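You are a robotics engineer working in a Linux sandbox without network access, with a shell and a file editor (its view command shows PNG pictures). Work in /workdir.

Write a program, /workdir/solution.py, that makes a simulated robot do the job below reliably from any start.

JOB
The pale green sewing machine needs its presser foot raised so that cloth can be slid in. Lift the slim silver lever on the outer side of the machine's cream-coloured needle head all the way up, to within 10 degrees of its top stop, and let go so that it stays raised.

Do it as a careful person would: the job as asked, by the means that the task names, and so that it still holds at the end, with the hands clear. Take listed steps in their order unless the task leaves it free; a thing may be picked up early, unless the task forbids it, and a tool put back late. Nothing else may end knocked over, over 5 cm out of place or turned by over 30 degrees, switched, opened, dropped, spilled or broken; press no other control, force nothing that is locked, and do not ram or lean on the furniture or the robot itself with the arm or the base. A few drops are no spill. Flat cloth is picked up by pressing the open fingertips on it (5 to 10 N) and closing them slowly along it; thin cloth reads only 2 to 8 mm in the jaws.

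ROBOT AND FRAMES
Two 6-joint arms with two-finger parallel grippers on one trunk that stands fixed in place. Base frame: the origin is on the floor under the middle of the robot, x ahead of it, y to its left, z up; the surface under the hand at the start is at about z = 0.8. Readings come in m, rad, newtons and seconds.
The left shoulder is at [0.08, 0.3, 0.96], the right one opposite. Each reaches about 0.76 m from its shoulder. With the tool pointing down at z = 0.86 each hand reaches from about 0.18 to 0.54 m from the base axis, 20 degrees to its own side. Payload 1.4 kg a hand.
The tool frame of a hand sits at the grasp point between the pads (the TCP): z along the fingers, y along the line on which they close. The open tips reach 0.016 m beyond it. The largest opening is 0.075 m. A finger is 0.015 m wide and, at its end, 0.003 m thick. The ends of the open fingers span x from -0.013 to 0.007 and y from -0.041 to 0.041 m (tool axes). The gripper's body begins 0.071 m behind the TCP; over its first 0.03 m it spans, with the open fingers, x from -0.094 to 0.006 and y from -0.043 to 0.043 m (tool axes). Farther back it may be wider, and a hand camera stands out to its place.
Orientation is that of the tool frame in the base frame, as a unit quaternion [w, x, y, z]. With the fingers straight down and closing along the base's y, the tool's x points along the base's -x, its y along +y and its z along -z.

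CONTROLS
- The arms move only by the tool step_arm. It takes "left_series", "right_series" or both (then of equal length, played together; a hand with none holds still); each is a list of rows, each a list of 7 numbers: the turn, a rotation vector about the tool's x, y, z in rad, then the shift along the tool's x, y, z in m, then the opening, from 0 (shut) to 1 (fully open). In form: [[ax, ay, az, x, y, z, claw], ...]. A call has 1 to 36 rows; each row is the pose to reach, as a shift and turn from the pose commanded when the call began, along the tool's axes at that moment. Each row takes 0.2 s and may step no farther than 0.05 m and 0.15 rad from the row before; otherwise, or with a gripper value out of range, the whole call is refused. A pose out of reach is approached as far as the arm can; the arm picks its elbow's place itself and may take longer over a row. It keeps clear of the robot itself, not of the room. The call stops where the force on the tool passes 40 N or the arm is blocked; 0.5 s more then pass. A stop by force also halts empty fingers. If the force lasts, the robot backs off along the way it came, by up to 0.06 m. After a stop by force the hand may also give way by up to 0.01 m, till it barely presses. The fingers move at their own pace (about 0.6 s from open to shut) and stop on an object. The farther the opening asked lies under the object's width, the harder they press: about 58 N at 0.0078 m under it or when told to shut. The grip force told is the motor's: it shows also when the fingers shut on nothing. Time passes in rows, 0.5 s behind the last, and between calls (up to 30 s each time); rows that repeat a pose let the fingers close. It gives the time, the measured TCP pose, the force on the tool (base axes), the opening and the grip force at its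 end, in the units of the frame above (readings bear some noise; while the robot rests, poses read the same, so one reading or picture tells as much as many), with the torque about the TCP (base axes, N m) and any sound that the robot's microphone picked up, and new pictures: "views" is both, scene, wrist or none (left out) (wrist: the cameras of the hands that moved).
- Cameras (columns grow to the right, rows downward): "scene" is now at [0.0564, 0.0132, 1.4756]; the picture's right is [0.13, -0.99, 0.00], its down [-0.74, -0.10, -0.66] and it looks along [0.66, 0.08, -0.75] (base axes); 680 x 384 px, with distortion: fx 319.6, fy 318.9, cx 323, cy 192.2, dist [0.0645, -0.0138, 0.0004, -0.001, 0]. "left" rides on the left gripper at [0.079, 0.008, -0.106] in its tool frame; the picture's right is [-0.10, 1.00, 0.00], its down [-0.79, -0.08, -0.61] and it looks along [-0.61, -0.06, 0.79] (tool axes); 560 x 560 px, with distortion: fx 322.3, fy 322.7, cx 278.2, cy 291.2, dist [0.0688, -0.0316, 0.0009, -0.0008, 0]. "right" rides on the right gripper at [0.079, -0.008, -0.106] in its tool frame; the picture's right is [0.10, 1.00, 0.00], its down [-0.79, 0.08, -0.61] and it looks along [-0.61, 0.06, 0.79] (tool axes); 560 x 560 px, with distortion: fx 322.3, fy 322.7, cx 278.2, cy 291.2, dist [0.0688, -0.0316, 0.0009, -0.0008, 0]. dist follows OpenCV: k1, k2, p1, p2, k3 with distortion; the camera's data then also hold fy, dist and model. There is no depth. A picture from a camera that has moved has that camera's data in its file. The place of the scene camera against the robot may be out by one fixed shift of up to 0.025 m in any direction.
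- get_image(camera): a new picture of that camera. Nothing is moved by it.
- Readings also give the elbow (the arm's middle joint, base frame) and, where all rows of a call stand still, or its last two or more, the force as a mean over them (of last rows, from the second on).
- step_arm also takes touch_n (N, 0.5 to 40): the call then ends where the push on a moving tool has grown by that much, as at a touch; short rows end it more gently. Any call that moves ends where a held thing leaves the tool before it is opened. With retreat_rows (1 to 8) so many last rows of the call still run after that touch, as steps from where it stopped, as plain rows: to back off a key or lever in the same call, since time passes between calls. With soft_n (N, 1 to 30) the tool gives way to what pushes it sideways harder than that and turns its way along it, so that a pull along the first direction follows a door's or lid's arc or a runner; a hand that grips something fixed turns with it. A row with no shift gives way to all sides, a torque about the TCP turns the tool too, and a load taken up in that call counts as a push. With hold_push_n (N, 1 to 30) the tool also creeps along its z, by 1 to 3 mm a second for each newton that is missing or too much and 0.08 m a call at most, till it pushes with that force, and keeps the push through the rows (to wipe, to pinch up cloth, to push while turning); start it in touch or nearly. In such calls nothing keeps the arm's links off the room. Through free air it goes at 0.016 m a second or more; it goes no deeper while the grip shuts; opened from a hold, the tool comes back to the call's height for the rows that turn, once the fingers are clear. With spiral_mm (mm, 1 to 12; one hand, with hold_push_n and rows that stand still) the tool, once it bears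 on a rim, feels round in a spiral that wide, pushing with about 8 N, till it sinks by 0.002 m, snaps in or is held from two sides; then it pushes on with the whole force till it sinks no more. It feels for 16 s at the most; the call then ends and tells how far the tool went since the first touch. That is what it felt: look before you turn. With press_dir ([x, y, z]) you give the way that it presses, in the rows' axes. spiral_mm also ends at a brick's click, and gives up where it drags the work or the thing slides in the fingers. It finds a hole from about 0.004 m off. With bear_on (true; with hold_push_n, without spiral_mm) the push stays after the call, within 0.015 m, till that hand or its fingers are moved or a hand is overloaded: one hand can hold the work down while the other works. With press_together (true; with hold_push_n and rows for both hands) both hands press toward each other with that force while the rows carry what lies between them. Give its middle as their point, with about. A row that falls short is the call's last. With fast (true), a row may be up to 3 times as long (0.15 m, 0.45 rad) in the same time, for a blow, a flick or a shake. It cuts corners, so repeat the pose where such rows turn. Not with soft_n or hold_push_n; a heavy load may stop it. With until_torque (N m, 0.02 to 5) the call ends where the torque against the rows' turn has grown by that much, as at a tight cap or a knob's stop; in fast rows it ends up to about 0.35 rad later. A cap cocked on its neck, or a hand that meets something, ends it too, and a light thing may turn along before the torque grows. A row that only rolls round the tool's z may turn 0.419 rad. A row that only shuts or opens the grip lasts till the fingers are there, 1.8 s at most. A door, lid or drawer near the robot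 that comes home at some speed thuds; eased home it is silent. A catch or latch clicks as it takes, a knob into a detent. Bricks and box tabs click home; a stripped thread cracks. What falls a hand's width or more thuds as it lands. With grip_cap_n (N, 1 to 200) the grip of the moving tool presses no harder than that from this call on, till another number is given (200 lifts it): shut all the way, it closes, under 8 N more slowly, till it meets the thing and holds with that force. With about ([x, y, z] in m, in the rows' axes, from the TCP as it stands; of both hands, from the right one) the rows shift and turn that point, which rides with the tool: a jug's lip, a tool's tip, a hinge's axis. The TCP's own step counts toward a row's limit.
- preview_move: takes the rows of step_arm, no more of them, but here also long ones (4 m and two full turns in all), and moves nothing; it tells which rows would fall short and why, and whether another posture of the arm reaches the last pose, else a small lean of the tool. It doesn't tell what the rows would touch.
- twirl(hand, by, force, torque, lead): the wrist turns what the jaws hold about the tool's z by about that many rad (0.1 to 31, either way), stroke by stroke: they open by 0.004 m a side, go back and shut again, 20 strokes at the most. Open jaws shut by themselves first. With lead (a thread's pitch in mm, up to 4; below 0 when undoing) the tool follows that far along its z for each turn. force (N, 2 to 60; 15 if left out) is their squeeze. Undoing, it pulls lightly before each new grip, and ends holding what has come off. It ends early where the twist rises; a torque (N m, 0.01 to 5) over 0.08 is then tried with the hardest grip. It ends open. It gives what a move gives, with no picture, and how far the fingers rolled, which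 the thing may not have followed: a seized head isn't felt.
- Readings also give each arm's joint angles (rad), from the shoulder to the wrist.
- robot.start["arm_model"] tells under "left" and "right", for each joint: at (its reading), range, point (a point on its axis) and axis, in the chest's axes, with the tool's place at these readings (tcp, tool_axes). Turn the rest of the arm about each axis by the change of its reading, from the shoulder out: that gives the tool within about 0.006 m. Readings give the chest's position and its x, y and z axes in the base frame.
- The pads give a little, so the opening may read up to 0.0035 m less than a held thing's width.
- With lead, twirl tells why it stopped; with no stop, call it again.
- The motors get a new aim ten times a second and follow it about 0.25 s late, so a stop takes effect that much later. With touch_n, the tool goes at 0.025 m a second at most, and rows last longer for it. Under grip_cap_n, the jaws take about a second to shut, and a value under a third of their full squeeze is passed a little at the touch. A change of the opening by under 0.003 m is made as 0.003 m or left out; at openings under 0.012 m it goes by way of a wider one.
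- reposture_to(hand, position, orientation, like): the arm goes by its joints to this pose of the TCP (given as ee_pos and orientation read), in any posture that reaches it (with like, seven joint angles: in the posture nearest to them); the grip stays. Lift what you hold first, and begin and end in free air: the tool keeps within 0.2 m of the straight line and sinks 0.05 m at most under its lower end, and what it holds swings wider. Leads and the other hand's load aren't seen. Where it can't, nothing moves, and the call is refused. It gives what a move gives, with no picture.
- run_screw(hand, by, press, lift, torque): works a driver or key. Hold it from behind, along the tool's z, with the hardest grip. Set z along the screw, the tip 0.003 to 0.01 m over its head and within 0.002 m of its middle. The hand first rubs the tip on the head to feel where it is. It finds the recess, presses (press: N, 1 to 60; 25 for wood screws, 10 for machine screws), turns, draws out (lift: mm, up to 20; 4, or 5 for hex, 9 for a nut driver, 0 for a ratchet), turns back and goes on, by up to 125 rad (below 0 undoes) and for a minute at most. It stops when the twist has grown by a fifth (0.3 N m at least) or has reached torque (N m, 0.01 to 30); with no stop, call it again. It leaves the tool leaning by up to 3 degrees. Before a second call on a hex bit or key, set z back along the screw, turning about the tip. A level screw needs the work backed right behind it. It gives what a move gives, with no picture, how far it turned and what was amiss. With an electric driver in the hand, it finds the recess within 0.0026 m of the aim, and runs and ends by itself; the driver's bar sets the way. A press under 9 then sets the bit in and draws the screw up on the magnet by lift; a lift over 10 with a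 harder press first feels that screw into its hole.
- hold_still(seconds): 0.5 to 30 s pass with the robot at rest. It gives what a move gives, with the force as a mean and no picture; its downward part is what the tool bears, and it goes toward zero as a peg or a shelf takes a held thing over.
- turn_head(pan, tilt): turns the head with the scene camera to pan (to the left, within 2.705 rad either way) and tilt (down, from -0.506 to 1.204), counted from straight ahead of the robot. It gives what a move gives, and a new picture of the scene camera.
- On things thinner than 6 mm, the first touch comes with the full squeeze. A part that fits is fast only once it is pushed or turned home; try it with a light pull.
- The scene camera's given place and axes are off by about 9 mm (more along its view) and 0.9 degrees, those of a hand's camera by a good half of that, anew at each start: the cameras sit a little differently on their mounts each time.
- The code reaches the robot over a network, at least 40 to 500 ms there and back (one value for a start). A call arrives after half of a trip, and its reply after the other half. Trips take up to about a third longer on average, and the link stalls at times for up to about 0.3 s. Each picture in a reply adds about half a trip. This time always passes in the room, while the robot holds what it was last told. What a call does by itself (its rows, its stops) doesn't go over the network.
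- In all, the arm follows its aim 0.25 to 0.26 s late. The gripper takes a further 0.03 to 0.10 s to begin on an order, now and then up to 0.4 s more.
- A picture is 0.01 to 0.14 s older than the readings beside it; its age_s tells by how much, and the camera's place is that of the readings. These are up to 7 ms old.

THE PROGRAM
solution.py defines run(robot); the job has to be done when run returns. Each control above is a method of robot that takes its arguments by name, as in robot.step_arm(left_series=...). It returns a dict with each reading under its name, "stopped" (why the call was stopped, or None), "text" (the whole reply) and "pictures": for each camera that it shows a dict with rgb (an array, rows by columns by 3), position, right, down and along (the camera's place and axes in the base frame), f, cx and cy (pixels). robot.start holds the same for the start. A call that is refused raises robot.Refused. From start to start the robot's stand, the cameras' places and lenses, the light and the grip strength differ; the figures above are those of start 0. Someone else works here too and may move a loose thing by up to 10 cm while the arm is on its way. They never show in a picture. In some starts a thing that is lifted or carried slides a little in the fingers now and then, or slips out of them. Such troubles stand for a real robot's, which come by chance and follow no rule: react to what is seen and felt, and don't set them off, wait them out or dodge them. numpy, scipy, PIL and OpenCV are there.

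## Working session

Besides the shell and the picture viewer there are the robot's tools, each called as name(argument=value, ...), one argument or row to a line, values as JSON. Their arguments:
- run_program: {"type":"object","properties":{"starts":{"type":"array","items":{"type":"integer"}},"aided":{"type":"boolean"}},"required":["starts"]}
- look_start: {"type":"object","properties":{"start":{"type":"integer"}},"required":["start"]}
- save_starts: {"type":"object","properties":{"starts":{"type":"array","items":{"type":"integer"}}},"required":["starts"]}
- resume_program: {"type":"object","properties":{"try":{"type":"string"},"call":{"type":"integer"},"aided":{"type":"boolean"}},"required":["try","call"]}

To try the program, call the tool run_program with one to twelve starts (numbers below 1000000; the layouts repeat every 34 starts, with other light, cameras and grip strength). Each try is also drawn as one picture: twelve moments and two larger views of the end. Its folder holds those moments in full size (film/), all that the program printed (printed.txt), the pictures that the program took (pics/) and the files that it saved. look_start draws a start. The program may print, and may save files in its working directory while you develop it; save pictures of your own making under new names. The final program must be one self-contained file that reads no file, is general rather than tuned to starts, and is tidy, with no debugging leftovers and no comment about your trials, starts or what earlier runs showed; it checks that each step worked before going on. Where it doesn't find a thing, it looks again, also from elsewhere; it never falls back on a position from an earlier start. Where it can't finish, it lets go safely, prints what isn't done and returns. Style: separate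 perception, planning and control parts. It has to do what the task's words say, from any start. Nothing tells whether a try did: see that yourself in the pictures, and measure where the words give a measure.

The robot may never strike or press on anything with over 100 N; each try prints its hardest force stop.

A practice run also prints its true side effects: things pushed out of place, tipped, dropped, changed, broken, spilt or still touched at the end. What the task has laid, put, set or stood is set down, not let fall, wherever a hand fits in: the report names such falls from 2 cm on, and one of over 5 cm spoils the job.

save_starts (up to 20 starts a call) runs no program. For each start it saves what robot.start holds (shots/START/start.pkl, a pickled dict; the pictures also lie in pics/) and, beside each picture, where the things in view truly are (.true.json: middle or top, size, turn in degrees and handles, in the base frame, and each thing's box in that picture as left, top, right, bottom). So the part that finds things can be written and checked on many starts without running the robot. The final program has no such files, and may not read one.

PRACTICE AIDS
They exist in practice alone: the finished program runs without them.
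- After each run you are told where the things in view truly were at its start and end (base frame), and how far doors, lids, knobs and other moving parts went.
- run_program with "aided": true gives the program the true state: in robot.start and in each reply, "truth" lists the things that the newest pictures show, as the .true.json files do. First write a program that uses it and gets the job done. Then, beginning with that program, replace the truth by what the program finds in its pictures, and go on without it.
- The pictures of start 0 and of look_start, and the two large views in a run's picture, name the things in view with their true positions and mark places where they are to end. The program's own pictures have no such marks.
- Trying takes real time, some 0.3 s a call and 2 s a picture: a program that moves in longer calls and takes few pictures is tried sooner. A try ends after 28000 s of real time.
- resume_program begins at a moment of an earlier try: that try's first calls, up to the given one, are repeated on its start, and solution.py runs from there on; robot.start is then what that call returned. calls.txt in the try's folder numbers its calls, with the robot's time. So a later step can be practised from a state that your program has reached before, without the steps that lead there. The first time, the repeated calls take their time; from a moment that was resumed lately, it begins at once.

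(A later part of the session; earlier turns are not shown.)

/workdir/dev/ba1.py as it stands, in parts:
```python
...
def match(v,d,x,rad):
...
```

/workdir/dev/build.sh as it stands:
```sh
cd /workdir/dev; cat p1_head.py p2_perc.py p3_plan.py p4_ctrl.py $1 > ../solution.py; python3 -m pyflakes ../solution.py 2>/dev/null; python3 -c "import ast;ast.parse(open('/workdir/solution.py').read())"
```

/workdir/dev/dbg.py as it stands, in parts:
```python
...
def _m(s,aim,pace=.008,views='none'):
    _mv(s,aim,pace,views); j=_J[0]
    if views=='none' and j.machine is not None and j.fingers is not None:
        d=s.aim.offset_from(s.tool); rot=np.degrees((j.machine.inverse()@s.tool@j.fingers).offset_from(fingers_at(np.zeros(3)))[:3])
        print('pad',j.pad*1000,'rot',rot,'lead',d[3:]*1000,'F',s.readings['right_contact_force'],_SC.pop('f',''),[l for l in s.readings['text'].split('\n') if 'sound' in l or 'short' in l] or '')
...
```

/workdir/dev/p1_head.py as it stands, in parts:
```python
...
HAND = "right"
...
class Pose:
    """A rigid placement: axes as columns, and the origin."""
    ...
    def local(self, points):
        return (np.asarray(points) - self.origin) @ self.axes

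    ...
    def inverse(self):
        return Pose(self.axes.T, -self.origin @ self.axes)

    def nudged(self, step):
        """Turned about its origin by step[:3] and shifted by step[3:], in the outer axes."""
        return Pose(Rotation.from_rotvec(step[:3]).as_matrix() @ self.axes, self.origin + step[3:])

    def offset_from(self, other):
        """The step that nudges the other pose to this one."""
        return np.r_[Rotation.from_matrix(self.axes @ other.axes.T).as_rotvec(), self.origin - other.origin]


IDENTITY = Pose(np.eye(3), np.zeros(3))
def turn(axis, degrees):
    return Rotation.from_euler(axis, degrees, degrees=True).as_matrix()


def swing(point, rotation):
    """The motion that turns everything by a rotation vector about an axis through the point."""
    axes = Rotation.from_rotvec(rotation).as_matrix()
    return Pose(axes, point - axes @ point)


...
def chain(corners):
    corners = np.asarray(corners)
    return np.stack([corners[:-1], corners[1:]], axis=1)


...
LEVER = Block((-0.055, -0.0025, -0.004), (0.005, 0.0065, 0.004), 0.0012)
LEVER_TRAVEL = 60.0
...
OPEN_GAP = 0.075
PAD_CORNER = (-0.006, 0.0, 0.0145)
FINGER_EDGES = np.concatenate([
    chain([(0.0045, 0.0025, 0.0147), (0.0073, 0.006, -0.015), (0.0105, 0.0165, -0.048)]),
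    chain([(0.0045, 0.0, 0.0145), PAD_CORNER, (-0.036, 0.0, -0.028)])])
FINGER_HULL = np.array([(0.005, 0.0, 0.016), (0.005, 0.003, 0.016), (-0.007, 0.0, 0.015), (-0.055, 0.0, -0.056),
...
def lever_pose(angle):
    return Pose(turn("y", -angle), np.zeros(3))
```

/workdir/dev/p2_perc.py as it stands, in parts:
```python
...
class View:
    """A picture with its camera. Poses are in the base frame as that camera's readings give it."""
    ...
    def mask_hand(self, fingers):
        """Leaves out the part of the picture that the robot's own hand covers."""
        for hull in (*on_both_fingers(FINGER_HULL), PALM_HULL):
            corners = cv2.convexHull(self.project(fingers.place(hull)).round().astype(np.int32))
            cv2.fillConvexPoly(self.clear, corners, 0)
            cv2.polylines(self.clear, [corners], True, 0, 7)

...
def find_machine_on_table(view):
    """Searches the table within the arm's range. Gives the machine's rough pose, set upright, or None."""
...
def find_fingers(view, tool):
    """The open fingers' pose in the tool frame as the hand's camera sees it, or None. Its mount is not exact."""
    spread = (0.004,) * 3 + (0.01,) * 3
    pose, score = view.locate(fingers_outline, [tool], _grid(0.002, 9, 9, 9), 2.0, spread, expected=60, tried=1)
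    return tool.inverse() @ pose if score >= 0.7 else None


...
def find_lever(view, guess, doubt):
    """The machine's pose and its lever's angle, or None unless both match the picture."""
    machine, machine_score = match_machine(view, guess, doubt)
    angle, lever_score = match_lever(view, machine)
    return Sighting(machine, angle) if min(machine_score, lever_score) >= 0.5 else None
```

```bash
cd /workdir; cat runs/006_start0/trace.txt; echo; cat runs/006_start2/trace.txt; tail -8 runs/006_start2/calls.txt | cut -c1-300
```

```text
fingers [-5.1 -3.3  0.9]
pad [-278.  -204.9  -70.6] rot [-46.7  97.2 100.8] lead [-0.6  0.8  4.2] F [-0.2, 0.4, -2.6]  
pad [-201.    52.1  -36.2] rot [-0.3 -0.8 30.2] lead [1.  2.7 1.2] F [-3.5, -3.7, 2.7]  
   LOOK 0.69 lever 58 0.50 [60.0] PAD [-209.8   63.    -9.2] moved [ 10.   -6.6 -33.3]
pad [-121.4   55.4  -39.6] rot [-0.2 -0.7 15.4] lead [ 1.7 -0.4 -0.4] F [-5.1, -3.7, 0.7]  
   LOOK 0.63 lever 59 0.87 [60.0] PAD [-121.5   59.7  -43.2] moved [-0.6 -5.2  4.4]
pad [-45.   43.1 -42.2] rot [ 0.1 -0.4  0.6] lead [ 0.4 -3.  -2.8] F [-8.8, -5.8, 0.5]  
   LOOK 0.72 lever 59 0.90 [60.0] PAD [-43.2  41.5 -44.5] moved [-1.7  2.1  4. ]
pad [ 11.5  29.  -51.5] rot [ 0.3 -0.8 -0.2] lead [ 2.  -1.2 -5.8] F [-9.9, -4.4, 2.0]  
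pad [ 13.9  23.6 -55. ] rot [ 0.1 -0.2  0.2] lead [-1.3 -2.1 -8. ] F [1.5, 1.0, 1.5]  
pad [  5.8  17.  -76.5] rot [-1.1  1.9  0.1] lead [-0.5 -2.7 11.5] F [6.0, 2.8, -2.4]  
   LOOK 0.74 lever 60 0.92 [60.0] PAD [  4.9  18.1 -77.9] moved [ 1.  -1.4  1.1]
pad [  4.4  12.8 -54.7] rot [ 0.  -0.3  0. ] lead [ 0.4 -2.9  9.1] F [6.4, 4.0, -1.7]  
pad [  2.8   6.8 -58.1] rot [ 0.2  0.1 -0.1] lead [-0.1 -2.  10. ] F [4.1, 3.1, -3.4]  
pad [ -0.5   3.7 -56.6] rot [ 0.   0.3 -0.2] lead [-0.2 -3.2  9.3] F [7.9, 4.3, -1.3]  
pad [ -2.7   1.  -57.5] rot [-0.2 -0.4  0.9] lead [ 0.2 -6.8  9.6] F [7.1, 4.8, -1.6]  
   LOOK 0.71 lever 60 0.92 [60.0] PAD [ -1.9   0.6 -57.4] moved [-1.   0.4 -0.3]
pad [ -8.5  -1.6 -56.7] rot [-1.   2.1  1.2] lead [ -1.1 -13.3  20.3] F [6.6, 5.5, -3.0] push 0.0 
pad [ -9.9  -1.7 -53.9] rot [-1.  2.  1.] lead [ -0.8 -13.7  20.7] F [0.5, 1.6, -1.3] push 1.0 
pad [-10.1  -2.  -53.2] rot [-1.   1.8  0.8] lead [ -1.4 -13.8  23.1] F [5.4, 3.3, -2.9] push 2.0 
pad [-10.5  -2.2 -50. ] rot [-1.2  1.3  0.5] lead [ -1.8 -14.   23.1] F [4.4, 3.7, -3.1] push 3.0 
pad [-10.7  -2.1 -49.7] rot [-1.1  1.3  0.4] lead [ -1.6 -14.1  22.7] F [-0.1, 0.4, -2.1] push 3.0 
pad [-11.3  -1.9 -49.2] rot [-0.9  1.3  0.3] lead [ -2.1 -14.6  25.2] F [4.8, 3.8, -4.4] push 4.0 
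pad [-13.   -2.5 -48.8] rot [-1.1  1.6  0.1] lead [ -2.5 -14.6  29.2] F [-0.9, 1.3, -2.1] push 5.0 
pad [-15.4  -2.8 -47. ] rot [-1.3  1.5 -0.8] lead [ -2.1 -15.   31.7] F [4.9, 4.1, -3.8] push 6.0 
pad [-20.5  -2.9 -42.8] rot [-1.5  1.3 -1.3] lead [ -1.2 -15.6  36.8] F [5.5, 3.8, -8.6] push 7.0 
pad [-25.7  -2.1 -33.2] rot [-0.9  0.4 -1.4] lead [ -0.5 -16.3  38.6] F [5.1, 5.6, -4.3] push 7.0 
pad [-33.3  -1.  -11.7] rot [-0.4 -0.5 -1.2] lead [  0.1 -17.2  38.4] F [7.3, 7.3, -4.8] push 7.0 
pad [-34.2  -0.9  -2.3] rot [0.  0.1 0.2] lead [ -5.  -18.   64.2] F [4.3, 4.8, -10.4] push 7.0 
   LOOK 0.72 lever 1 0.65 [-0.0] PAD [-34.9   0.1  -5.7] moved [ 0.6 -1.5  2.8]
pad [-35.1   2.3 -15.3] rot [-0.7 -0.4  1.4] lead [ 0.7 -2.4 -5.5] F [-6.2, -3.6, -0.2]  
pad [-36.   37.5 -22.8] rot [-0.1 -0.3  0.3] lead [ 1.3  2.6 -4.3] F [-7.0, -4.7, -0.2]  
pad [-43.5  39.6 -35. ] rot [ 0.  -0.6  0.3] lead [-1.   0.8 -9.9] F [2.6, 1.9, 2.0]  
   LOOK 0.73 lever 0 0.77 [0.0] PAD [-41.4  34.9 -30.6] moved [-1.6  5.9 -3.8]
Done: the lever stays 0 degrees from its top stop.
pad [-41.4  34.9 -30.6] rot [ 1.  -0.6 -0.5] lead [-1.1  0.8 -9.7] F [0.6, -0.3, 1.7]  
pad [-41.1  34.9 -39.8] rot [ 0.6 -0.1 -0.4] lead [-0.9  0.4 -8.1] F [3.2, 2.2, 1.2]  
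pad [-117.    53.4  -51.4] rot [ 0.1  1.1 14.6] lead [-0.9  0.7  5.7] F [6.1, 3.9, -2.9]  
pad [-205.9   65.7  -13.8] rot [-1.1 -0.8 28.6] lead [ 0.3 -0.7  1.6] F [3.1, 3.4, -4.0]  

fingers [-3.5 -3.4 -2.1]
pad [-340.5 -260.6  -74.8] rot [-46.5  97.2 100.7] lead [ 1.7 -0.8  6.6] F [-0.7, 0.5, -2.5]  
pad [-201.8   52.7  -35.5] rot [-0.2 -0.6 30.1] lead [1.6 2.2 0.5] F [-2.9, -4.0, 1.7]  
   LOOK 0.76 lever 60 0.69 [60.0] PAD [-194.1   68.    -4.8] moved [ -6.5 -11.2 -35.2]
pad [-121.    54.8  -33.2] rot [ 0.2 -1.  15.7] lead [ 1.3  0.5 -6.9] F [-6.6, -4.9, 1.9]  
   LOOK 0.71 lever 60 0.62 [60.0] PAD [-122.1   55.6  -36.4] moved [ 0.7 -1.9  3.4]
pad [-44.3  42.  -37.1] rot [ 0.4 -0.6  0.4] lead [-0.4 -1.6 -7.9] F [-13.6, -9.3, 1.6]  
   LOOK 0.73 lever 60 0.90 [60.0] PAD [-42.8  40.5 -40.8] moved [-1.5  1.7  4.1]
pad [ -4.8  31.9 -37.9] rot [ 1.3 -1.6 -0.1] lead [ 19.6  -3.2 -20.3] F [-1.4, 0.1, 1.7]  ['right hand out of reach, approached as far as the arm can: row 3 (row 3: the arm is stretched; short by 0.005 m and 0.0 rad)']
pad [ -1.9  28.4 -49.6] rot [ 0.3 -0.4  0.3] lead [ 33.1  -8.8 -28.7] F [-1.1, 0.3, 1.4]  ['right hand out of reach, approached as far as the arm can: row 2 (row 2: the arm is stretched; short by 0.006 m and 0.0 rad)']
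pad [  2.9  18.  -63.2] rot [-0.5  0.5 -0. ] lead [ 38.5  -9.6 -23.1] F [-2.0, -0.5, 0.1]  ['right hand out of reach, approached as far as the arm can: row 3 (row 3: the arm is stretched; short by 0.005 m and 0.0 rad)']
   LOOK 0.77 lever 60 0.91 [60.0] PAD [  5.3  19.  -66.5] moved [-2.5 -1.3  3.4]
pad [  6.5  10.9 -78.6] rot [-1.   1.9  0.2] lead [36.9 -8.9 -2.1] F [10.6, 7.0, -2.4]  
pad [  4.2   9.6 -51.5] rot [ 0.3 -0.9  0.1] lead [ 36.6 -10.7  -8.2] F [-1.6, -1.1, 0.8]  
pad [  0.4   2.2 -56.6] rot [-0.1 -0.1 -0.2] lead [ 36.8 -10.5  -9.3] F [12.2, 7.3, -1.3]  
pad [ -2.2   1.6 -57.8] rot [0.2 0.2 0.6] lead [ 37.1 -14.5  -9.2] F [0.5, 1.3, -0.5]  
   LOOK 0.74 lever 60 0.85 [60.0] PAD [ -4.9   1.4 -55.5] moved [ 2.7  0.3 -2.1]
pad [ -9.7  -1.3 -55.6] rot [-1.1  1.5  1.3] lead [ 37.8 -22.3   0.1] F [1.6, 3.2, -2.0] push 0.0 
pad [ -9.8  -1.2 -54.8] rot [-1.   1.4  1.3] lead [ 36.9 -22.4   3.7] F [8.1, 5.4, -4.6] push 1.0 
pad [-11.3  -1.5 -53.4] rot [-1.   1.5  1. ] lead [ 37.  -22.2   6.7] F [9.0, 6.4, -2.9] push 2.0 
pad [-11.9  -1.6 -53. ] rot [-1.1  1.6  0.7] lead [ 36.4 -22.2  10.5] F [1.2, 2.3, -3.4] push 3.0 
pad [-12.9  -2.4 -49.1] rot [-1.1  1.2  0.1] lead [ 36.3 -21.7  10.9] F [-4.8, -1.9, -2.1] push 4.0 
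pad [-13.3  -2.4 -48.4] rot [-1.1  1.2  0.1] lead [ 35.7 -21.7  11.5] F [11.0, 7.0, -2.2] push 4.0 
pad [-13.9  -2.5 -48.3] rot [-1.4  1.3 -0. ] lead [ 33.9 -21.8  17.8] F [5.4, 5.0, -3.9] push 5.0 
pad [-16.2  -2.8 -47. ] rot [-1.3  1.6 -0.1] lead [ 34.5 -21.7  21.7] F [9.9, 5.6, -3.6] push 6.0 
pad [-21.3  -3.3 -44. ] rot [-1.6  1.4 -1.2] lead [ 36.2 -21.8  27.6] F [0.0, 1.0, -4.5] push 7.0 
pad [-25.3  -2.6 -33.6] rot [-1.2  0.6 -1.5] lead [ 36.6 -22.8  26.3] F [8.1, 6.4, -3.7] push 7.0 
pad [-34.2  -0.8  -2.7] rot [ 0.1 -1.4 -1.6] lead [ 38.4 -24.3  20.3] F [12.4, 9.7, -3.8] push 7.0 
   LOOK 0.77 lever 2 0.65 [-0.0] PAD [-33.2   0.7  -4.7] moved [ 0.  -1.7  1.4]
pad [-68.4   9.  -11.6] rot [-0.2 -1.8 -0.5] lead [35.9 -8.1 -8.8] F [5.6, 3.9, -1.0]  
pad [-103.4   48.9  -14.8] rot [ 0.4 -1.   0.4] lead [35.7 -8.3 -9.6] F [1.9, 1.2, -1.8]  
Not done: the hand did not get to where it was sent.
pad [-48.4  43.  -39.4] rot [ 0.1 -0.2 -0.2] lead [  4.4  -2.1 -12.8] F [-11.7, -7.8, 0.6]  
pad [-119.1   53.4  -48.6] rot [-0.5  0.3 14.9] lead [-1.6  2.3 -1.5] F [6.6, 4.8, -2.4]  
pad [-190.9   68.4  -13.2] rot [-0.8 -1.6 28.7] lead [-1.7  2.1 -0.9] F [4.9, 4.0, -0.9]  
26 37.3 s step_arm
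27 38.8 s step_arm
28 39.7 s step_arm
29 42.0 s step_arm
30 43.7 s step_arm
31 45.0 s step_arm
32 46.5 s step_arm
33 48.0 s step_arm
```

```bash
cd /workdir/dev; head -12 ../runs/006_start2/calls.txt; python3 - <<'EOF'
import pickle
L=pickle.load(open('/workdir/runs/006_start2/log.pkl','rb'))
for e in L: print(e['reply']['right_joint angles'], e['reply']['right_ee_pos'])
print(L[3]['reply'].keys())
EOF
cat > e4.py <<'EOF'
def run(robot):
    import time
    r=robot.hold_still(seconds=.5)
    w,x,y,z=r['right_orientation']; T=Pose(Rotation.from_quat([x,y,z,w]).as_matrix(),np.array(r['right_ee_pos']))
    print(T.origin,r['right_joint angles'])
    for d in ([.02,-.01,0],[.04,-.01,0],[.06,-.01,0],[.1,-.01,0]):
        p=robot.preview_move(right_series=[[0,0,0,*(np.array(d)@T.axes).tolist(),1.0]])
        print(d,{k:v for k,v in p.items() if k not in('truth',)})
    d=np.array([.02,0,0])@T.axes
    r=robot.step_arm(right_series=[[0,0,0,*(d*k).tolist(),1.0] for k in (1,2,3,4,5)])
    print({k:v for k,v in r.items() if not k.startswith(('left','truth','text'))}); print(r['text'][:400])
    r=robot.step_arm(right_series=[[0,0,0,0,0,0,1.0]])
    print(r['right_ee_pos'],r['right_joint angles'],r['text'][:200])
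    r=robot.step_arm(right_series=[[0,0,0,*(-d*k).tolist(),1.0] for k in (1,2)])
    print(r['right_ee_pos'],r['right_joint angles'],r['text'][:200])
EOF
cat p1_head.py e4.py > ../solution.py
```

```text
1 2.6 s step_arm
2 7.8 s step_arm
3 8.7 s step_arm
4 11.9 s step_arm
5 12.8 s step_arm
6 15.0 s step_arm
7 15.9 s step_arm
8 17.9 s step_arm
9 19.0 s step_arm
10 20.3 s step_arm
11 21.2 s step_arm
12 22.9 s step_arm
[0.73, 0.482, 0.0, 2.051, -0.944, 2.478, 1.613] [0.5341, -0.0165, 1.0257]
[0.667, 0.771, 0.0, 1.653, -0.792, 2.651, 1.658] [0.6101, -0.0269, 0.996]
[0.611, 1.157, 0.0, 0.883, -0.332, 2.869, 1.731] [0.6918, -0.0384, 0.9939]
[0.539, 1.491, 0.0, 0.305, -0.11, 2.803, 1.684] [0.738, -0.0597, 0.9705]
[0.518, 1.246, 0.0, 0.764, -0.325, 2.766, 1.702] [0.7303, -0.0779, 0.9796]
[0.545, 1.054, 0.0, 0.958, -0.368, 2.833, 1.677] [0.7023, -0.0805, 1.0321]
dict_keys(['stopped', 'text', 'time_s', 'left_ee_pos', 'left_orientation', 'left_contact_force', 'left_mean force', 'left_moment', 'left_finger_gap', 'left_grasp_force', 'left_joint angles', 'left_elbow', 'right_ee_pos', 'right_orientation', 'right_contact_force', 'right_mean force', 'right_moment', 'right_finger_gap', 'right_grasp_force', 'right_joint angles', 'right_elbow', "right joints allow a turn about the tool's z of", 'chest position', 'chest axes', 'head pan, tilt', 'truth', 'pictures'])
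```

resume_program(
  try="runs/006_start2",
  call=7,
)

```text
start 2: the program ran to its end; ended at 21 s after 8 calls; force stops 0; side effects: none; picture: runs/007_start2/film.png
truly, at the start (base frame, m): presser foot lever middle [0.725, -0.088, 0.978], turned to 60.0 degrees (shut 0.0, open 60.0); quilt block middle [0.567, -0.372, 0.801], its own corners [[0.488, -0.32, 0.801], [0.517, -0.445, 0.801], [0.642, -0.422, 0.801], [0.614, -0.297, 0.801]], 100% lying open; quilt block middle [0.572, -0.212, 0.801], its own corners [[0.5, -0.152, 0.801], [0.513, -0.279, 0.801], [0.641, -0.272, 0.801], [0.628, -0.144, 0.802]], 100% lying open; thimble middle [0.523, -0.48, 0.811], turned -90.0 degrees; wool pressing mat middle [0.638, 0.24, 0.806], turned -90.0 degrees; bobbin drawer middle [0.668, -0.24, 0.82], slid to 0.0 (shut 0.0, open 0.062); thread spool middle [0.538, -0.57, 0.822], turned -90.0 degrees; quilt block middle [0.581, -0.053, 0.801], its own corners [[0.518, 0.016, 0.801], [0.515, -0.112, 0.801], [0.642, -0.12, 0.801], [0.645, 0.008, 0.801]], 100% lying open; stitch dial middle [0.672, -0.43, 0.99], turned to 0.0 degrees (shut 0.0, open 120.0); sew key middle [0.693, -0.335, 1.032], slid to -0.0 (shut 0.0, open 0.004); sewing machine middle [0.738, -0.285, 0.946], turned -90.0 degrees; thread spool middle [0.548, -0.615, 0.822], turned -90.0 degrees; needle bar middle [0.718, -0.138, 0.942], slid to -0.0 (shut 0.0, open 0.02); presser foot middle [0.738, -0.135, 0.893], slid to 0.011 (shut 0.0, open 0.012); thread spool middle [0.738, -0.41, 1.097], turned -90.0 degrees; handwheel middle [0.738, -0.5, 1.02], turned to -0.0 degrees (shut 0.0, open 360.0)
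truly, at the end (base frame, m): presser foot lever middle [0.725, -0.088, 0.978], turned to 60.0 degrees (shut 0.0, open 60.0); needle bar middle [0.718, -0.138, 0.942], slid to -0.0 (shut 0.0, open 0.02); presser foot middle [0.738, -0.135, 0.893], slid to 0.011 (shut 0.0, open 0.012); quilt block middle [0.581, -0.053, 0.801], its own corners [[0.518, 0.016, 0.801], [0.515, -0.112, 0.801], [0.642, -0.12, 0.801], [0.645, 0.008, 0.801]], 100% lying open; bobbin drawer middle [0.668, -0.24, 0.82], slid to 0.0 (shut 0.0, open 0.062); quilt block middle [0.572, -0.212, 0.801], its own corners [[0.5, -0.152, 0.801], [0.513, -0.279, 0.801], [0.641, -0.272, 0.801], [0.628, -0.144, 0.802]], 100% lying open; wool pressing mat middle [0.638, 0.24, 0.806], turned -90.0 degrees; sewing machine middle [0.738, -0.285, 0.946], turned -90.0 degrees; sew key middle [0.693, -0.335, 1.032], slid to -0.0 (shut 0.0, open 0.004); quilt block middle [0.567, -0.372, 0.801], its own corners [[0.488, -0.32, 0.801], [0.517, -0.445, 0.801], [0.642, -0.422, 0.801], [0.614, -0.297, 0.801]], 100% lying open; iron cord middle [1.002, 0.088, 0.82]; iron heat dial middle [0.898, 0.255, 0.879], turned to 0.0 degrees (shut 0.0, open 270.0); stitch dial middle [0.672, -0.43, 0.99], turned to 0.0 degrees (shut 0.0, open 120.0); thread spool middle [0.738, -0.41, 1.097], turned -90.0 degrees; iron middle [0.898, 0.27, 0.876], turned -90.0 degrees; iron plug middle [1.086, 0.05, 0.915], turned -90.0 degrees
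truly, parts that move: presser foot lever turns from 0 (shut) to 60 (open) degrees: 60 at the start, 60 to 60 on the way, 60 at the end; bobbin drawer slides from 0 (shut) to 62 (open) mm: 0 at the start, 0 to 0 on the way, 0 at the end; stitch dial turns from 0 (shut) to 120 (open) degrees: 0 at the start, 0 to 0 on the way, 0 at the end; sew key slides from 0 (shut) to 4 (open) mm: -0 at the start, -0 to -0 on the way, -0 at the end; needle bar slides from 0 (shut) to 20 (open) mm: -0 at the start, -0 to -0 on the way, -0 at the end; presser foot slides from 0 (shut) to 12 (open) mm: 11 at the start, 11 to 11 on the way, 11 at the end; handwheel turns from 0 (shut) to 360 (open) degrees: -0 at the start, -0 to -0 on the way, -0 at the end; iron heat dial turns from 0 (shut) to 270 (open) degrees: 0 at the start, 0 to 0 on the way, 0 at the end
 would fall short: row 1 (row 1: the arm is stretched; short by 0.024 m and 0.0 rad; no clear posture reaches the last pose from here; it does with the tool turned by [0.017, -0.017, 0.524] rad about the base axes)', 'right hand would fall short': 'row 1 (row 1: the arm is stretched; short by 0.024 m and 0.0 rad; no clear posture reaches the last pose from here; it does with the tool turned by [0.017, -0.017, 0.524] rad about the base axes)', 'pictures': {}}
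[0.1, -0.01, 0] {'stopped': None, 'text': 'right hand would fall short: row 1 (row 1: the arm is stretched; short by 0.066 m and 0.0 rad; no clear posture reaches the last pose from here)', 'right hand would fall short': 'row 1 (row 1: the arm is stretched; short by 0.066 m and 0.0 rad; no clear posture reaches the last pose from here)', 'pictures': {}}
{'stopped': None, 'time_s': 19.1, 'right_ee_pos': [0.7236, -0.0407, 1.0002], 'right_orientation': [0.623, 0.658, 0.288, 0.309], 'right_contact_force': [-3.9, -2.3, 2.2], 'right_moment': [0.06, -0.07, -0.01], 'right_finger_gap': 0.0749, 'right_grasp_force': 0.1, 'right_joint angles': [0.579, 1.442, 0.0, 0.3, -0.066, 2.845, 1.719], 'right_elbow': [0.2959, -0.1459, 0.994], 'right hand out of reach, approached as far as the arm can': 'row 2 (row 2: the arm is stretched; short by 0.007 m and 0.0 rad)', "right joints allow a turn about the tool's z of": [0.175, 0.0], 'chest position': [-0.0, -0.0001, 0.9599], 'chest axes': [[1.0, 0.0, 0.0], [0.0, 1.0, 0.0], [0.0, 0.0, 1.0]], 'head pan, tilt': [-0.178, 0.749], 'pictures': {}}
time_s: 19.1
left_ee_pos: [0.3959, 0.3034, 0.8848]
left_orientation: [-0.002, -0.002, 1.0, 0.004]
left_contact_force: [-0.6, 0.6, -0.3]
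left_moment: [-0.02, 0.03, 0.03]
left_finger_gap: 0.0749
left_grasp_force: 0.0
left_joint angles: [-0.007, 0.466, 0.0, 1.63, 1.049, 1.578, -0.003]
left_elbow: [0.199, 0.3009, 1.1959]
right_ee_pos: [0.7236, -0.0407, 1.0002]
right_orientation: [0.623, 0.658, 0.288, 
[0.7235, -0.0407, 1.0021] [0.579, 1.443, 0.0, 0.293, -0.065, 2.847, 1.719] time_s: 19.9
left_ee_pos: [0.3959, 0.3033, 0.8848]
left_orientation: [-0.002, -0.002, 1.0, 0.004]
left_contact_force: [0.7, -0.4, 0.1]
left_mean force: [-0.14, -0.02, -0.12]
left_moment: [0.02, 0.0, 0
[0.6833, -0.0426, 0.9758] [0.614, 1.131, 0.0, 0.99, -0.379, 2.875, 1.737] time_s: 21.0
left_ee_pos: [0.3959, 0.3033, 0.8848]
left_orientation: [-0.002, -0.002, 1.0, 0.004]
left_contact_force: [-0.1, 0.5, 0.3]
left_moment: [-0.01, -0.02, 0.0]
left_finger_gap: 0.0749
left_gra
```

```bash
cd /workdir/dev; python3 - <<'EOF'
h=open('p1_head.py').read()
h=h.replace('''PAD_CORNER = (-0.006, 0.0, 0.0145)
FINGER_EDGES''','''PAD_SPOT = (-0.0187, 0.0, -0.0035)   # on the pad's slanted edge, well back from the tip
FINGER_EDGES''').replace("chain([(0.0045, 0.0, 0.0145), PAD_CORNER, (-0.036, 0.0, -0.028)])","chain([(0.0045, 0.0, 0.0145), (-0.006, 0.0, 0.0145), (-0.036, 0.0, -0.028)])")
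open('p1_head.py','w').write(h)
EOF
cat > p3_plan.py <<'EOF'

# ------------------------------------------------------------------ planning
# A place is where the spot on the lower pad that carries the lever lies in the machine frame.

LOWER_PAD = np.subtract(PAD_SPOT, (0.0, OPEN_GAP / 2, 0.0))
WORK_YAWS = (-37.0, -31.0, -25.0)   # the first lays the pads' slanted edges along the head; the others reach farther
LEAN = 1.5         # degrees; the upper finger meets the head first, so the lower one cannot catch under it
ADVANCE = 8.0      # degrees that the hand is sent ahead of the lever
FACE_PUSH = 0.5    # N that keep the fingers close to the head's face
BESIDE_LEVER = np.array([-0.065, 0.042, -0.045])

# The stops on the way in: place, yaw, and how far off the machine may be there.
WAY_IN = (((-0.21, 0.06, -0.04), -10.0, 0.06),
          ((-0.14, 0.055, -0.04), -25.0, 0.025),
          (BESIDE_LEVER, WORK_YAWS[0], 0.02))

# Each search takes another pan and tilt of the head (None: as it stands) and shifts those stops.
SEARCHES = ((None, (0.0, 0.0, 0.0)),
            ((-0.35, 0.70), (0.0, 0.02, 0.02)),
            ((0.10, 0.60), (-0.02, 0.03, -0.01)),
            ((-0.75, 0.75), (0.0, 0.01, 0.03)))
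INSPECTION_SHIFTS = ((0.0, 0.0, 0.0), (0.02, -0.01, 0.015), (-0.01, 0.02, -0.01))


def fingers_at(place, yaw):
    """The pose of the fingers, level and one above the other, with the camera away from the machine."""
    ahead = np.array([[0.0, 0.0, 1.0], [1.0, 0.0, 0.0], [0.0, 1.0, 0.0]])
    axes = turn("x", LEAN) @ turn("z", yaw) @ ahead
    return Pose(axes, place - axes @ LOWER_PAD)


def lever_tip(angle):
    """The lower edge of the lever's free end."""
    return lever_pose(angle).place((LEVER.low[0], 0.0, LEVER.low[2]))


def angle_at_height(height):
    """The angle of a lever whose tip rests on a pad at this height."""
    angles = np.arange(LEVER_TRAVEL, -20.0, -2.0)
    return float(np.interp(height, [lever_tip(angle)[2] for angle in angles], angles))


def entry_path(angle):
    """In from the side, below the tip. It also draws back a little, so the joints already move as in the lift."""
    end = lever_tip(angle) - (0.0, 0.0, 0.007)
    return [end + share * np.array([0.009, 0.03, 0.0]) for share in np.linspace(1.0, 0.0, 7)]


def is_under(place, angle):
    behind, outside, above = place - lever_tip(angle)
    return abs(behind) < 0.015 and abs(outside) < 0.005 and -0.018 < above < 0.002


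def lifting_step(height, push):
    """For a pad at this height: its next place on the lever's arc, and the force that it is to exert."""
    angle = angle_at_height(height)
    return lever_tip(max(angle - ADVANCE, -3.0)), lever_pose(angle).place((0.0, -FACE_PUSH, push))

EOF
cat > p4_ctrl.py <<'EOF'

# ------------------------------------------------------------------- control

JOINT_STIFFNESS = (80.0, 80.0, 80.0, 80.0, 10.0, 10.0, 10.0)   # N m / rad
MOST_ROWS = 36
MOST_PUSH = 16.0   # N
AT_STOP = 2.0      # degrees at which the lifting ends
RAISED = 6.0       # degrees that count as raised, with a margin for the measurement
ATTEMPTS = 4


class Setback(Exception):
    """A step did not work."""


class Arm:
    """The arm, with the pose that it was last sent to: each call's rows count from there."""

    def __init__(self, robot):
        self.robot = robot
        self.model = robot.start["arm_model"][HAND]
        self.readings = robot.start
        self.aim = self.tool

    @property
    def tool(self):
        w, x, y, z = self.readings[f"{HAND}_orientation"]
        return Pose(Rotation.from_quat([x, y, z, w]).as_matrix(), np.array(self.readings[f"{HAND}_ee_pos"], float))

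    def reaches(self, target):
        return f"{HAND} hand would fall short" not in self.robot.preview_move(**self._series([target]))

    def move(self, aim, pace=0.008, views="none"):
        """Sends the open hand straight to a new aim, by at most `pace` m a row."""
        way = aim.offset_from(self.aim)
        count = 1 + int(max(np.linalg.norm(way[:3]) / (4 * pace), np.linalg.norm(way[3:]) / pace))
        poses = [self.aim.nudged(way * (k + 1) / count) for k in range(count)]
        for first in range(0, count, MOST_ROWS):
            self._play(poses[first:first + MOST_ROWS], views)

    def travel(self, target, pace=0.025):
        """Moves through free air and checks that the hand has arrived."""
        self.move(target, pace)
        miss = target.offset_from(self.tool)
        if np.linalg.norm(miss[:3]) > 0.15 or np.linalg.norm(miss[3:]) > 0.035:
            self.aim = self.tool
            raise Setback("the hand did not get to where it was sent")

    def creep(self, target):
        """A short step that allows for how far the arm now trails its aim."""
        self.move(self.aim.nudged(target.offset_from(self.tool)))

    def push(self, target, point, force):
        """Aims beyond the target by as much as the soft joints yield when the point exerts the force."""
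        lead = IDENTITY
        for (pivot, axis), stiffness in zip(self._joint_axes(), JOINT_STIFFNESS):
            torque = axis @ np.cross(point - pivot, force)
            lead = lead @ swing(pivot, axis * torque / stiffness)
        self.move(lead @ target)

    def view(self):
        """A new picture from the hand's camera, with readings to match."""
        self.move(self.aim, views="wrist")
        return View(self.readings["pictures"][HAND])

    def _joint_axes(self):
        link = Pose(np.transpose(self.readings["chest axes"]), np.array(self.readings["chest position"], float))
        changes = np.subtract(self.readings[f"{HAND}_joint angles"], self.model["at"])
        for pivot, axis, change in zip(np.array(self.model["point"]), np.array(self.model["axis"]), changes):
            yield link.place(pivot), link.axes @ axis
            link = link @ swing(pivot, axis * change)

    def _series(self, poses):
        steps = [self.aim.inverse() @ pose for pose in poses]
        rows = [np.r_[Rotation.from_matrix(step.axes).as_rotvec(), step.origin, 1.0].tolist() for step in steps]
        return {f"{HAND}_series": rows}

    def _play(self, poses, views):
        self.readings = self.robot.step_arm(**self._series(poses), views=views)
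        fell_short = any("out of reach" in name for name in self.readings)
        if fell_short or self.readings["stopped"]:
            self.aim = self.tool
            raise Setback("a pose was out of reach" if fell_short else f"the arm stopped: {self.readings['stopped']}")
        self.aim = poses[-1]


class Job:
    """The steps of the job, and what is known so far of the machine and the fingers."""

    def __init__(self, robot):
        self.robot = robot
        self.arm = Arm(robot)
        self.home = self.arm.tool
        self.fingers = find_fingers(View(robot.start["pictures"][HAND]), self.home)
        self.searches = iter(SEARCHES)
        self.machine = None
        self.lever_angle = None
        self.way_back = []

    def do(self):
        self.approach()
        for _ in range(ATTEMPTS):
            if self.lever_angle <= RAISED:
                break
            yaw = self.choose_yaw()
            try:
                self.slip_under(yaw)
                self.lift(yaw)
            except Setback as setback:
                print(f"The lift was broken off: {setback}.")
            finally:
                self.let_go(yaw)
            self.inspect(yaw)
        if self.lever_angle > RAISED:
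            raise Setback(f"the lever is still {self.lever_angle:.0f} degrees below its top stop")

    def approach(self):
        """Finds the machine and brings the hand beside the lever, looking at each stop on the way."""
        for head, shift in self.searches:
            self.back_off()
            reply = self.robot.turn_head(pan=head[0], tilt=head[1]) if head else self.robot.start
            self.machine = find_machine_on_table(View(reply["pictures"]["scene"]))
            if self.machine is None:
                continue
            try:
                self.go_on(self.home.nudged(np.array([0.0, 0.0, 0.0, 0.0, 0.0, 0.08])))
                for place, yaw, doubt in WAY_IN:
                    self.go_on(self.tool_at(np.add(place, shift), yaw))
                    if not (self.look(doubt) or self.look(0.06)):
                        raise Setback("the hand's camera did not find the lever")
                return
            except Setback as setback:
                print(f"The approach was broken off: {setback}.")
        raise Setback("the hand could not be brought to the sewing machine's lever")

    def choose_yaw(self):
        farthest = entry_path(self.lever_angle)[0] + (0.008, 0.0, 0.0)
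        for yaw in WORK_YAWS:
            if self.arm.reaches(self.tool_at(farthest, yaw)):
                return yaw
        raise Setback("the lever is out of reach")

    def slip_under(self, yaw):
        first, *places = entry_path(self.lever_angle)
        self.arm.travel(self.tool_at(first, yaw), pace=0.015)
        for place in places[:2]:
            self.arm.creep(self.tool_at(place, yaw))
        if not (self.look() or self.look(0.025)):
            raise Setback("the lever went out of sight")
        for place in places[2:]:
            self.arm.creep(self.tool_at(place, yaw))
        self.look()
        if not is_under(self.pad, self.lever_angle):
            raise Setback("the finger did not get under the lever")

    def lift(self, yaw):
        """Carries the lever along its arc to the stop, pushing harder only while it hardly moves."""
        trail = self.arm.aim.offset_from(self.arm.tool)
        first_height = lever_tip(self.lever_angle)[2]
        push, stalls_near_top = 0.0, 0
        while stalls_near_top < 4:
            height = self.pad[2]
            place, force = lifting_step(height, push)
            self.arm.push(self.tool_at(place, yaw).nudged(trail), self.machine.place(place), self.machine.axes @ force)
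            stalled = self.pad[2] < height + 0.003
            push += 1.0 if stalled else 0.0
            if angle_at_height(self.pad[2]) < 8.0:
                if self.look() and self.lever_angle <= AT_STOP:
                    return
                stalls_near_top += stalled
            if self.pad[2] > lever_tip(0.0)[2] + 0.007:
                raise Setback("the finger slipped past the lever")
            if push > 6.0 and self.pad[2] < first_height - 0.008:
                raise Setback("the finger is caught below the lever")
            if push > MOST_PUSH:
                raise Setback(f"the lever does not give way to {MOST_PUSH:.0f} N")

    def let_go(self, yaw):
        """Eases the push, lowers the pad off the lever and moves out to the side."""
        self.arm.move(self.arm.tool.nudged(np.array([0.0, 0.0, 0.0, 0.0, 0.0, -0.015])), pace=0.012)
        self.arm.travel(self.tool_at((self.pad[0], BESIDE_LEVER[1], self.pad[2] - 0.01), yaw), pace=0.012)

    def inspect(self, yaw):
        """Measures the untouched lever, after it has had time to sink."""
        self.robot.hold_still(seconds=2.0)
        for shift in INSPECTION_SHIFTS:
            self.arm.travel(self.tool_at(BESIDE_LEVER + shift, yaw))
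            if self.look(0.025):
                return
        self.approach()

    def go_on(self, target):
        self.way_back.append(self.arm.aim)
        self.arm.travel(target)

    def back_off(self, keep=0):
        """Retraces the way in, but for its first `keep` legs."""
        while len(self.way_back) > keep:
            self.arm.travel(self.way_back.pop())

    def look(self, doubt=0.012):
        """Updates the machine's pose and the lever's angle from the hand's camera. Tells whether it could."""
        view = self.arm.view()
        self.fingers = self.fingers or find_fingers(view, self.arm.tool)
        if self.fingers is None:
            return False
        view.mask_hand(self.arm.tool @ self.fingers)
        sighting = find_lever(view, self.machine, doubt)
        if sighting:
            self.machine, self.lever_angle = sighting.machine, sighting.lever_angle
        return sighting is not None

    def tool_at(self, place, yaw):
        return self.machine @ fingers_at(place, yaw) @ (self.fingers or IDENTITY).inverse()

    @property
    def pad(self):
        return self.machine.local((self.arm.tool @ self.fingers).place(LOWER_PAD))


def run(robot):
    job = Job(robot)
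    try:
        job.do()
        print(f"Done: the lever stays raised, {job.lever_angle:.0f} degrees from its top stop.")
    except (Setback, robot.Refused) as trouble:
        print(f"Not done: the presser foot is not known to be raised, as {trouble}.")
    try:
        job.back_off(keep=2)
    except (Setback, robot.Refused) as trouble:
        print(f"The hand could not draw back fully: {trouble}.")
EOF
sed -i 's/fingers_at(np.zeros(3))/fingers_at(np.zeros(3),-37)/' dbg.py; sh build.sh dbg.py
```

```text
(no output)
```

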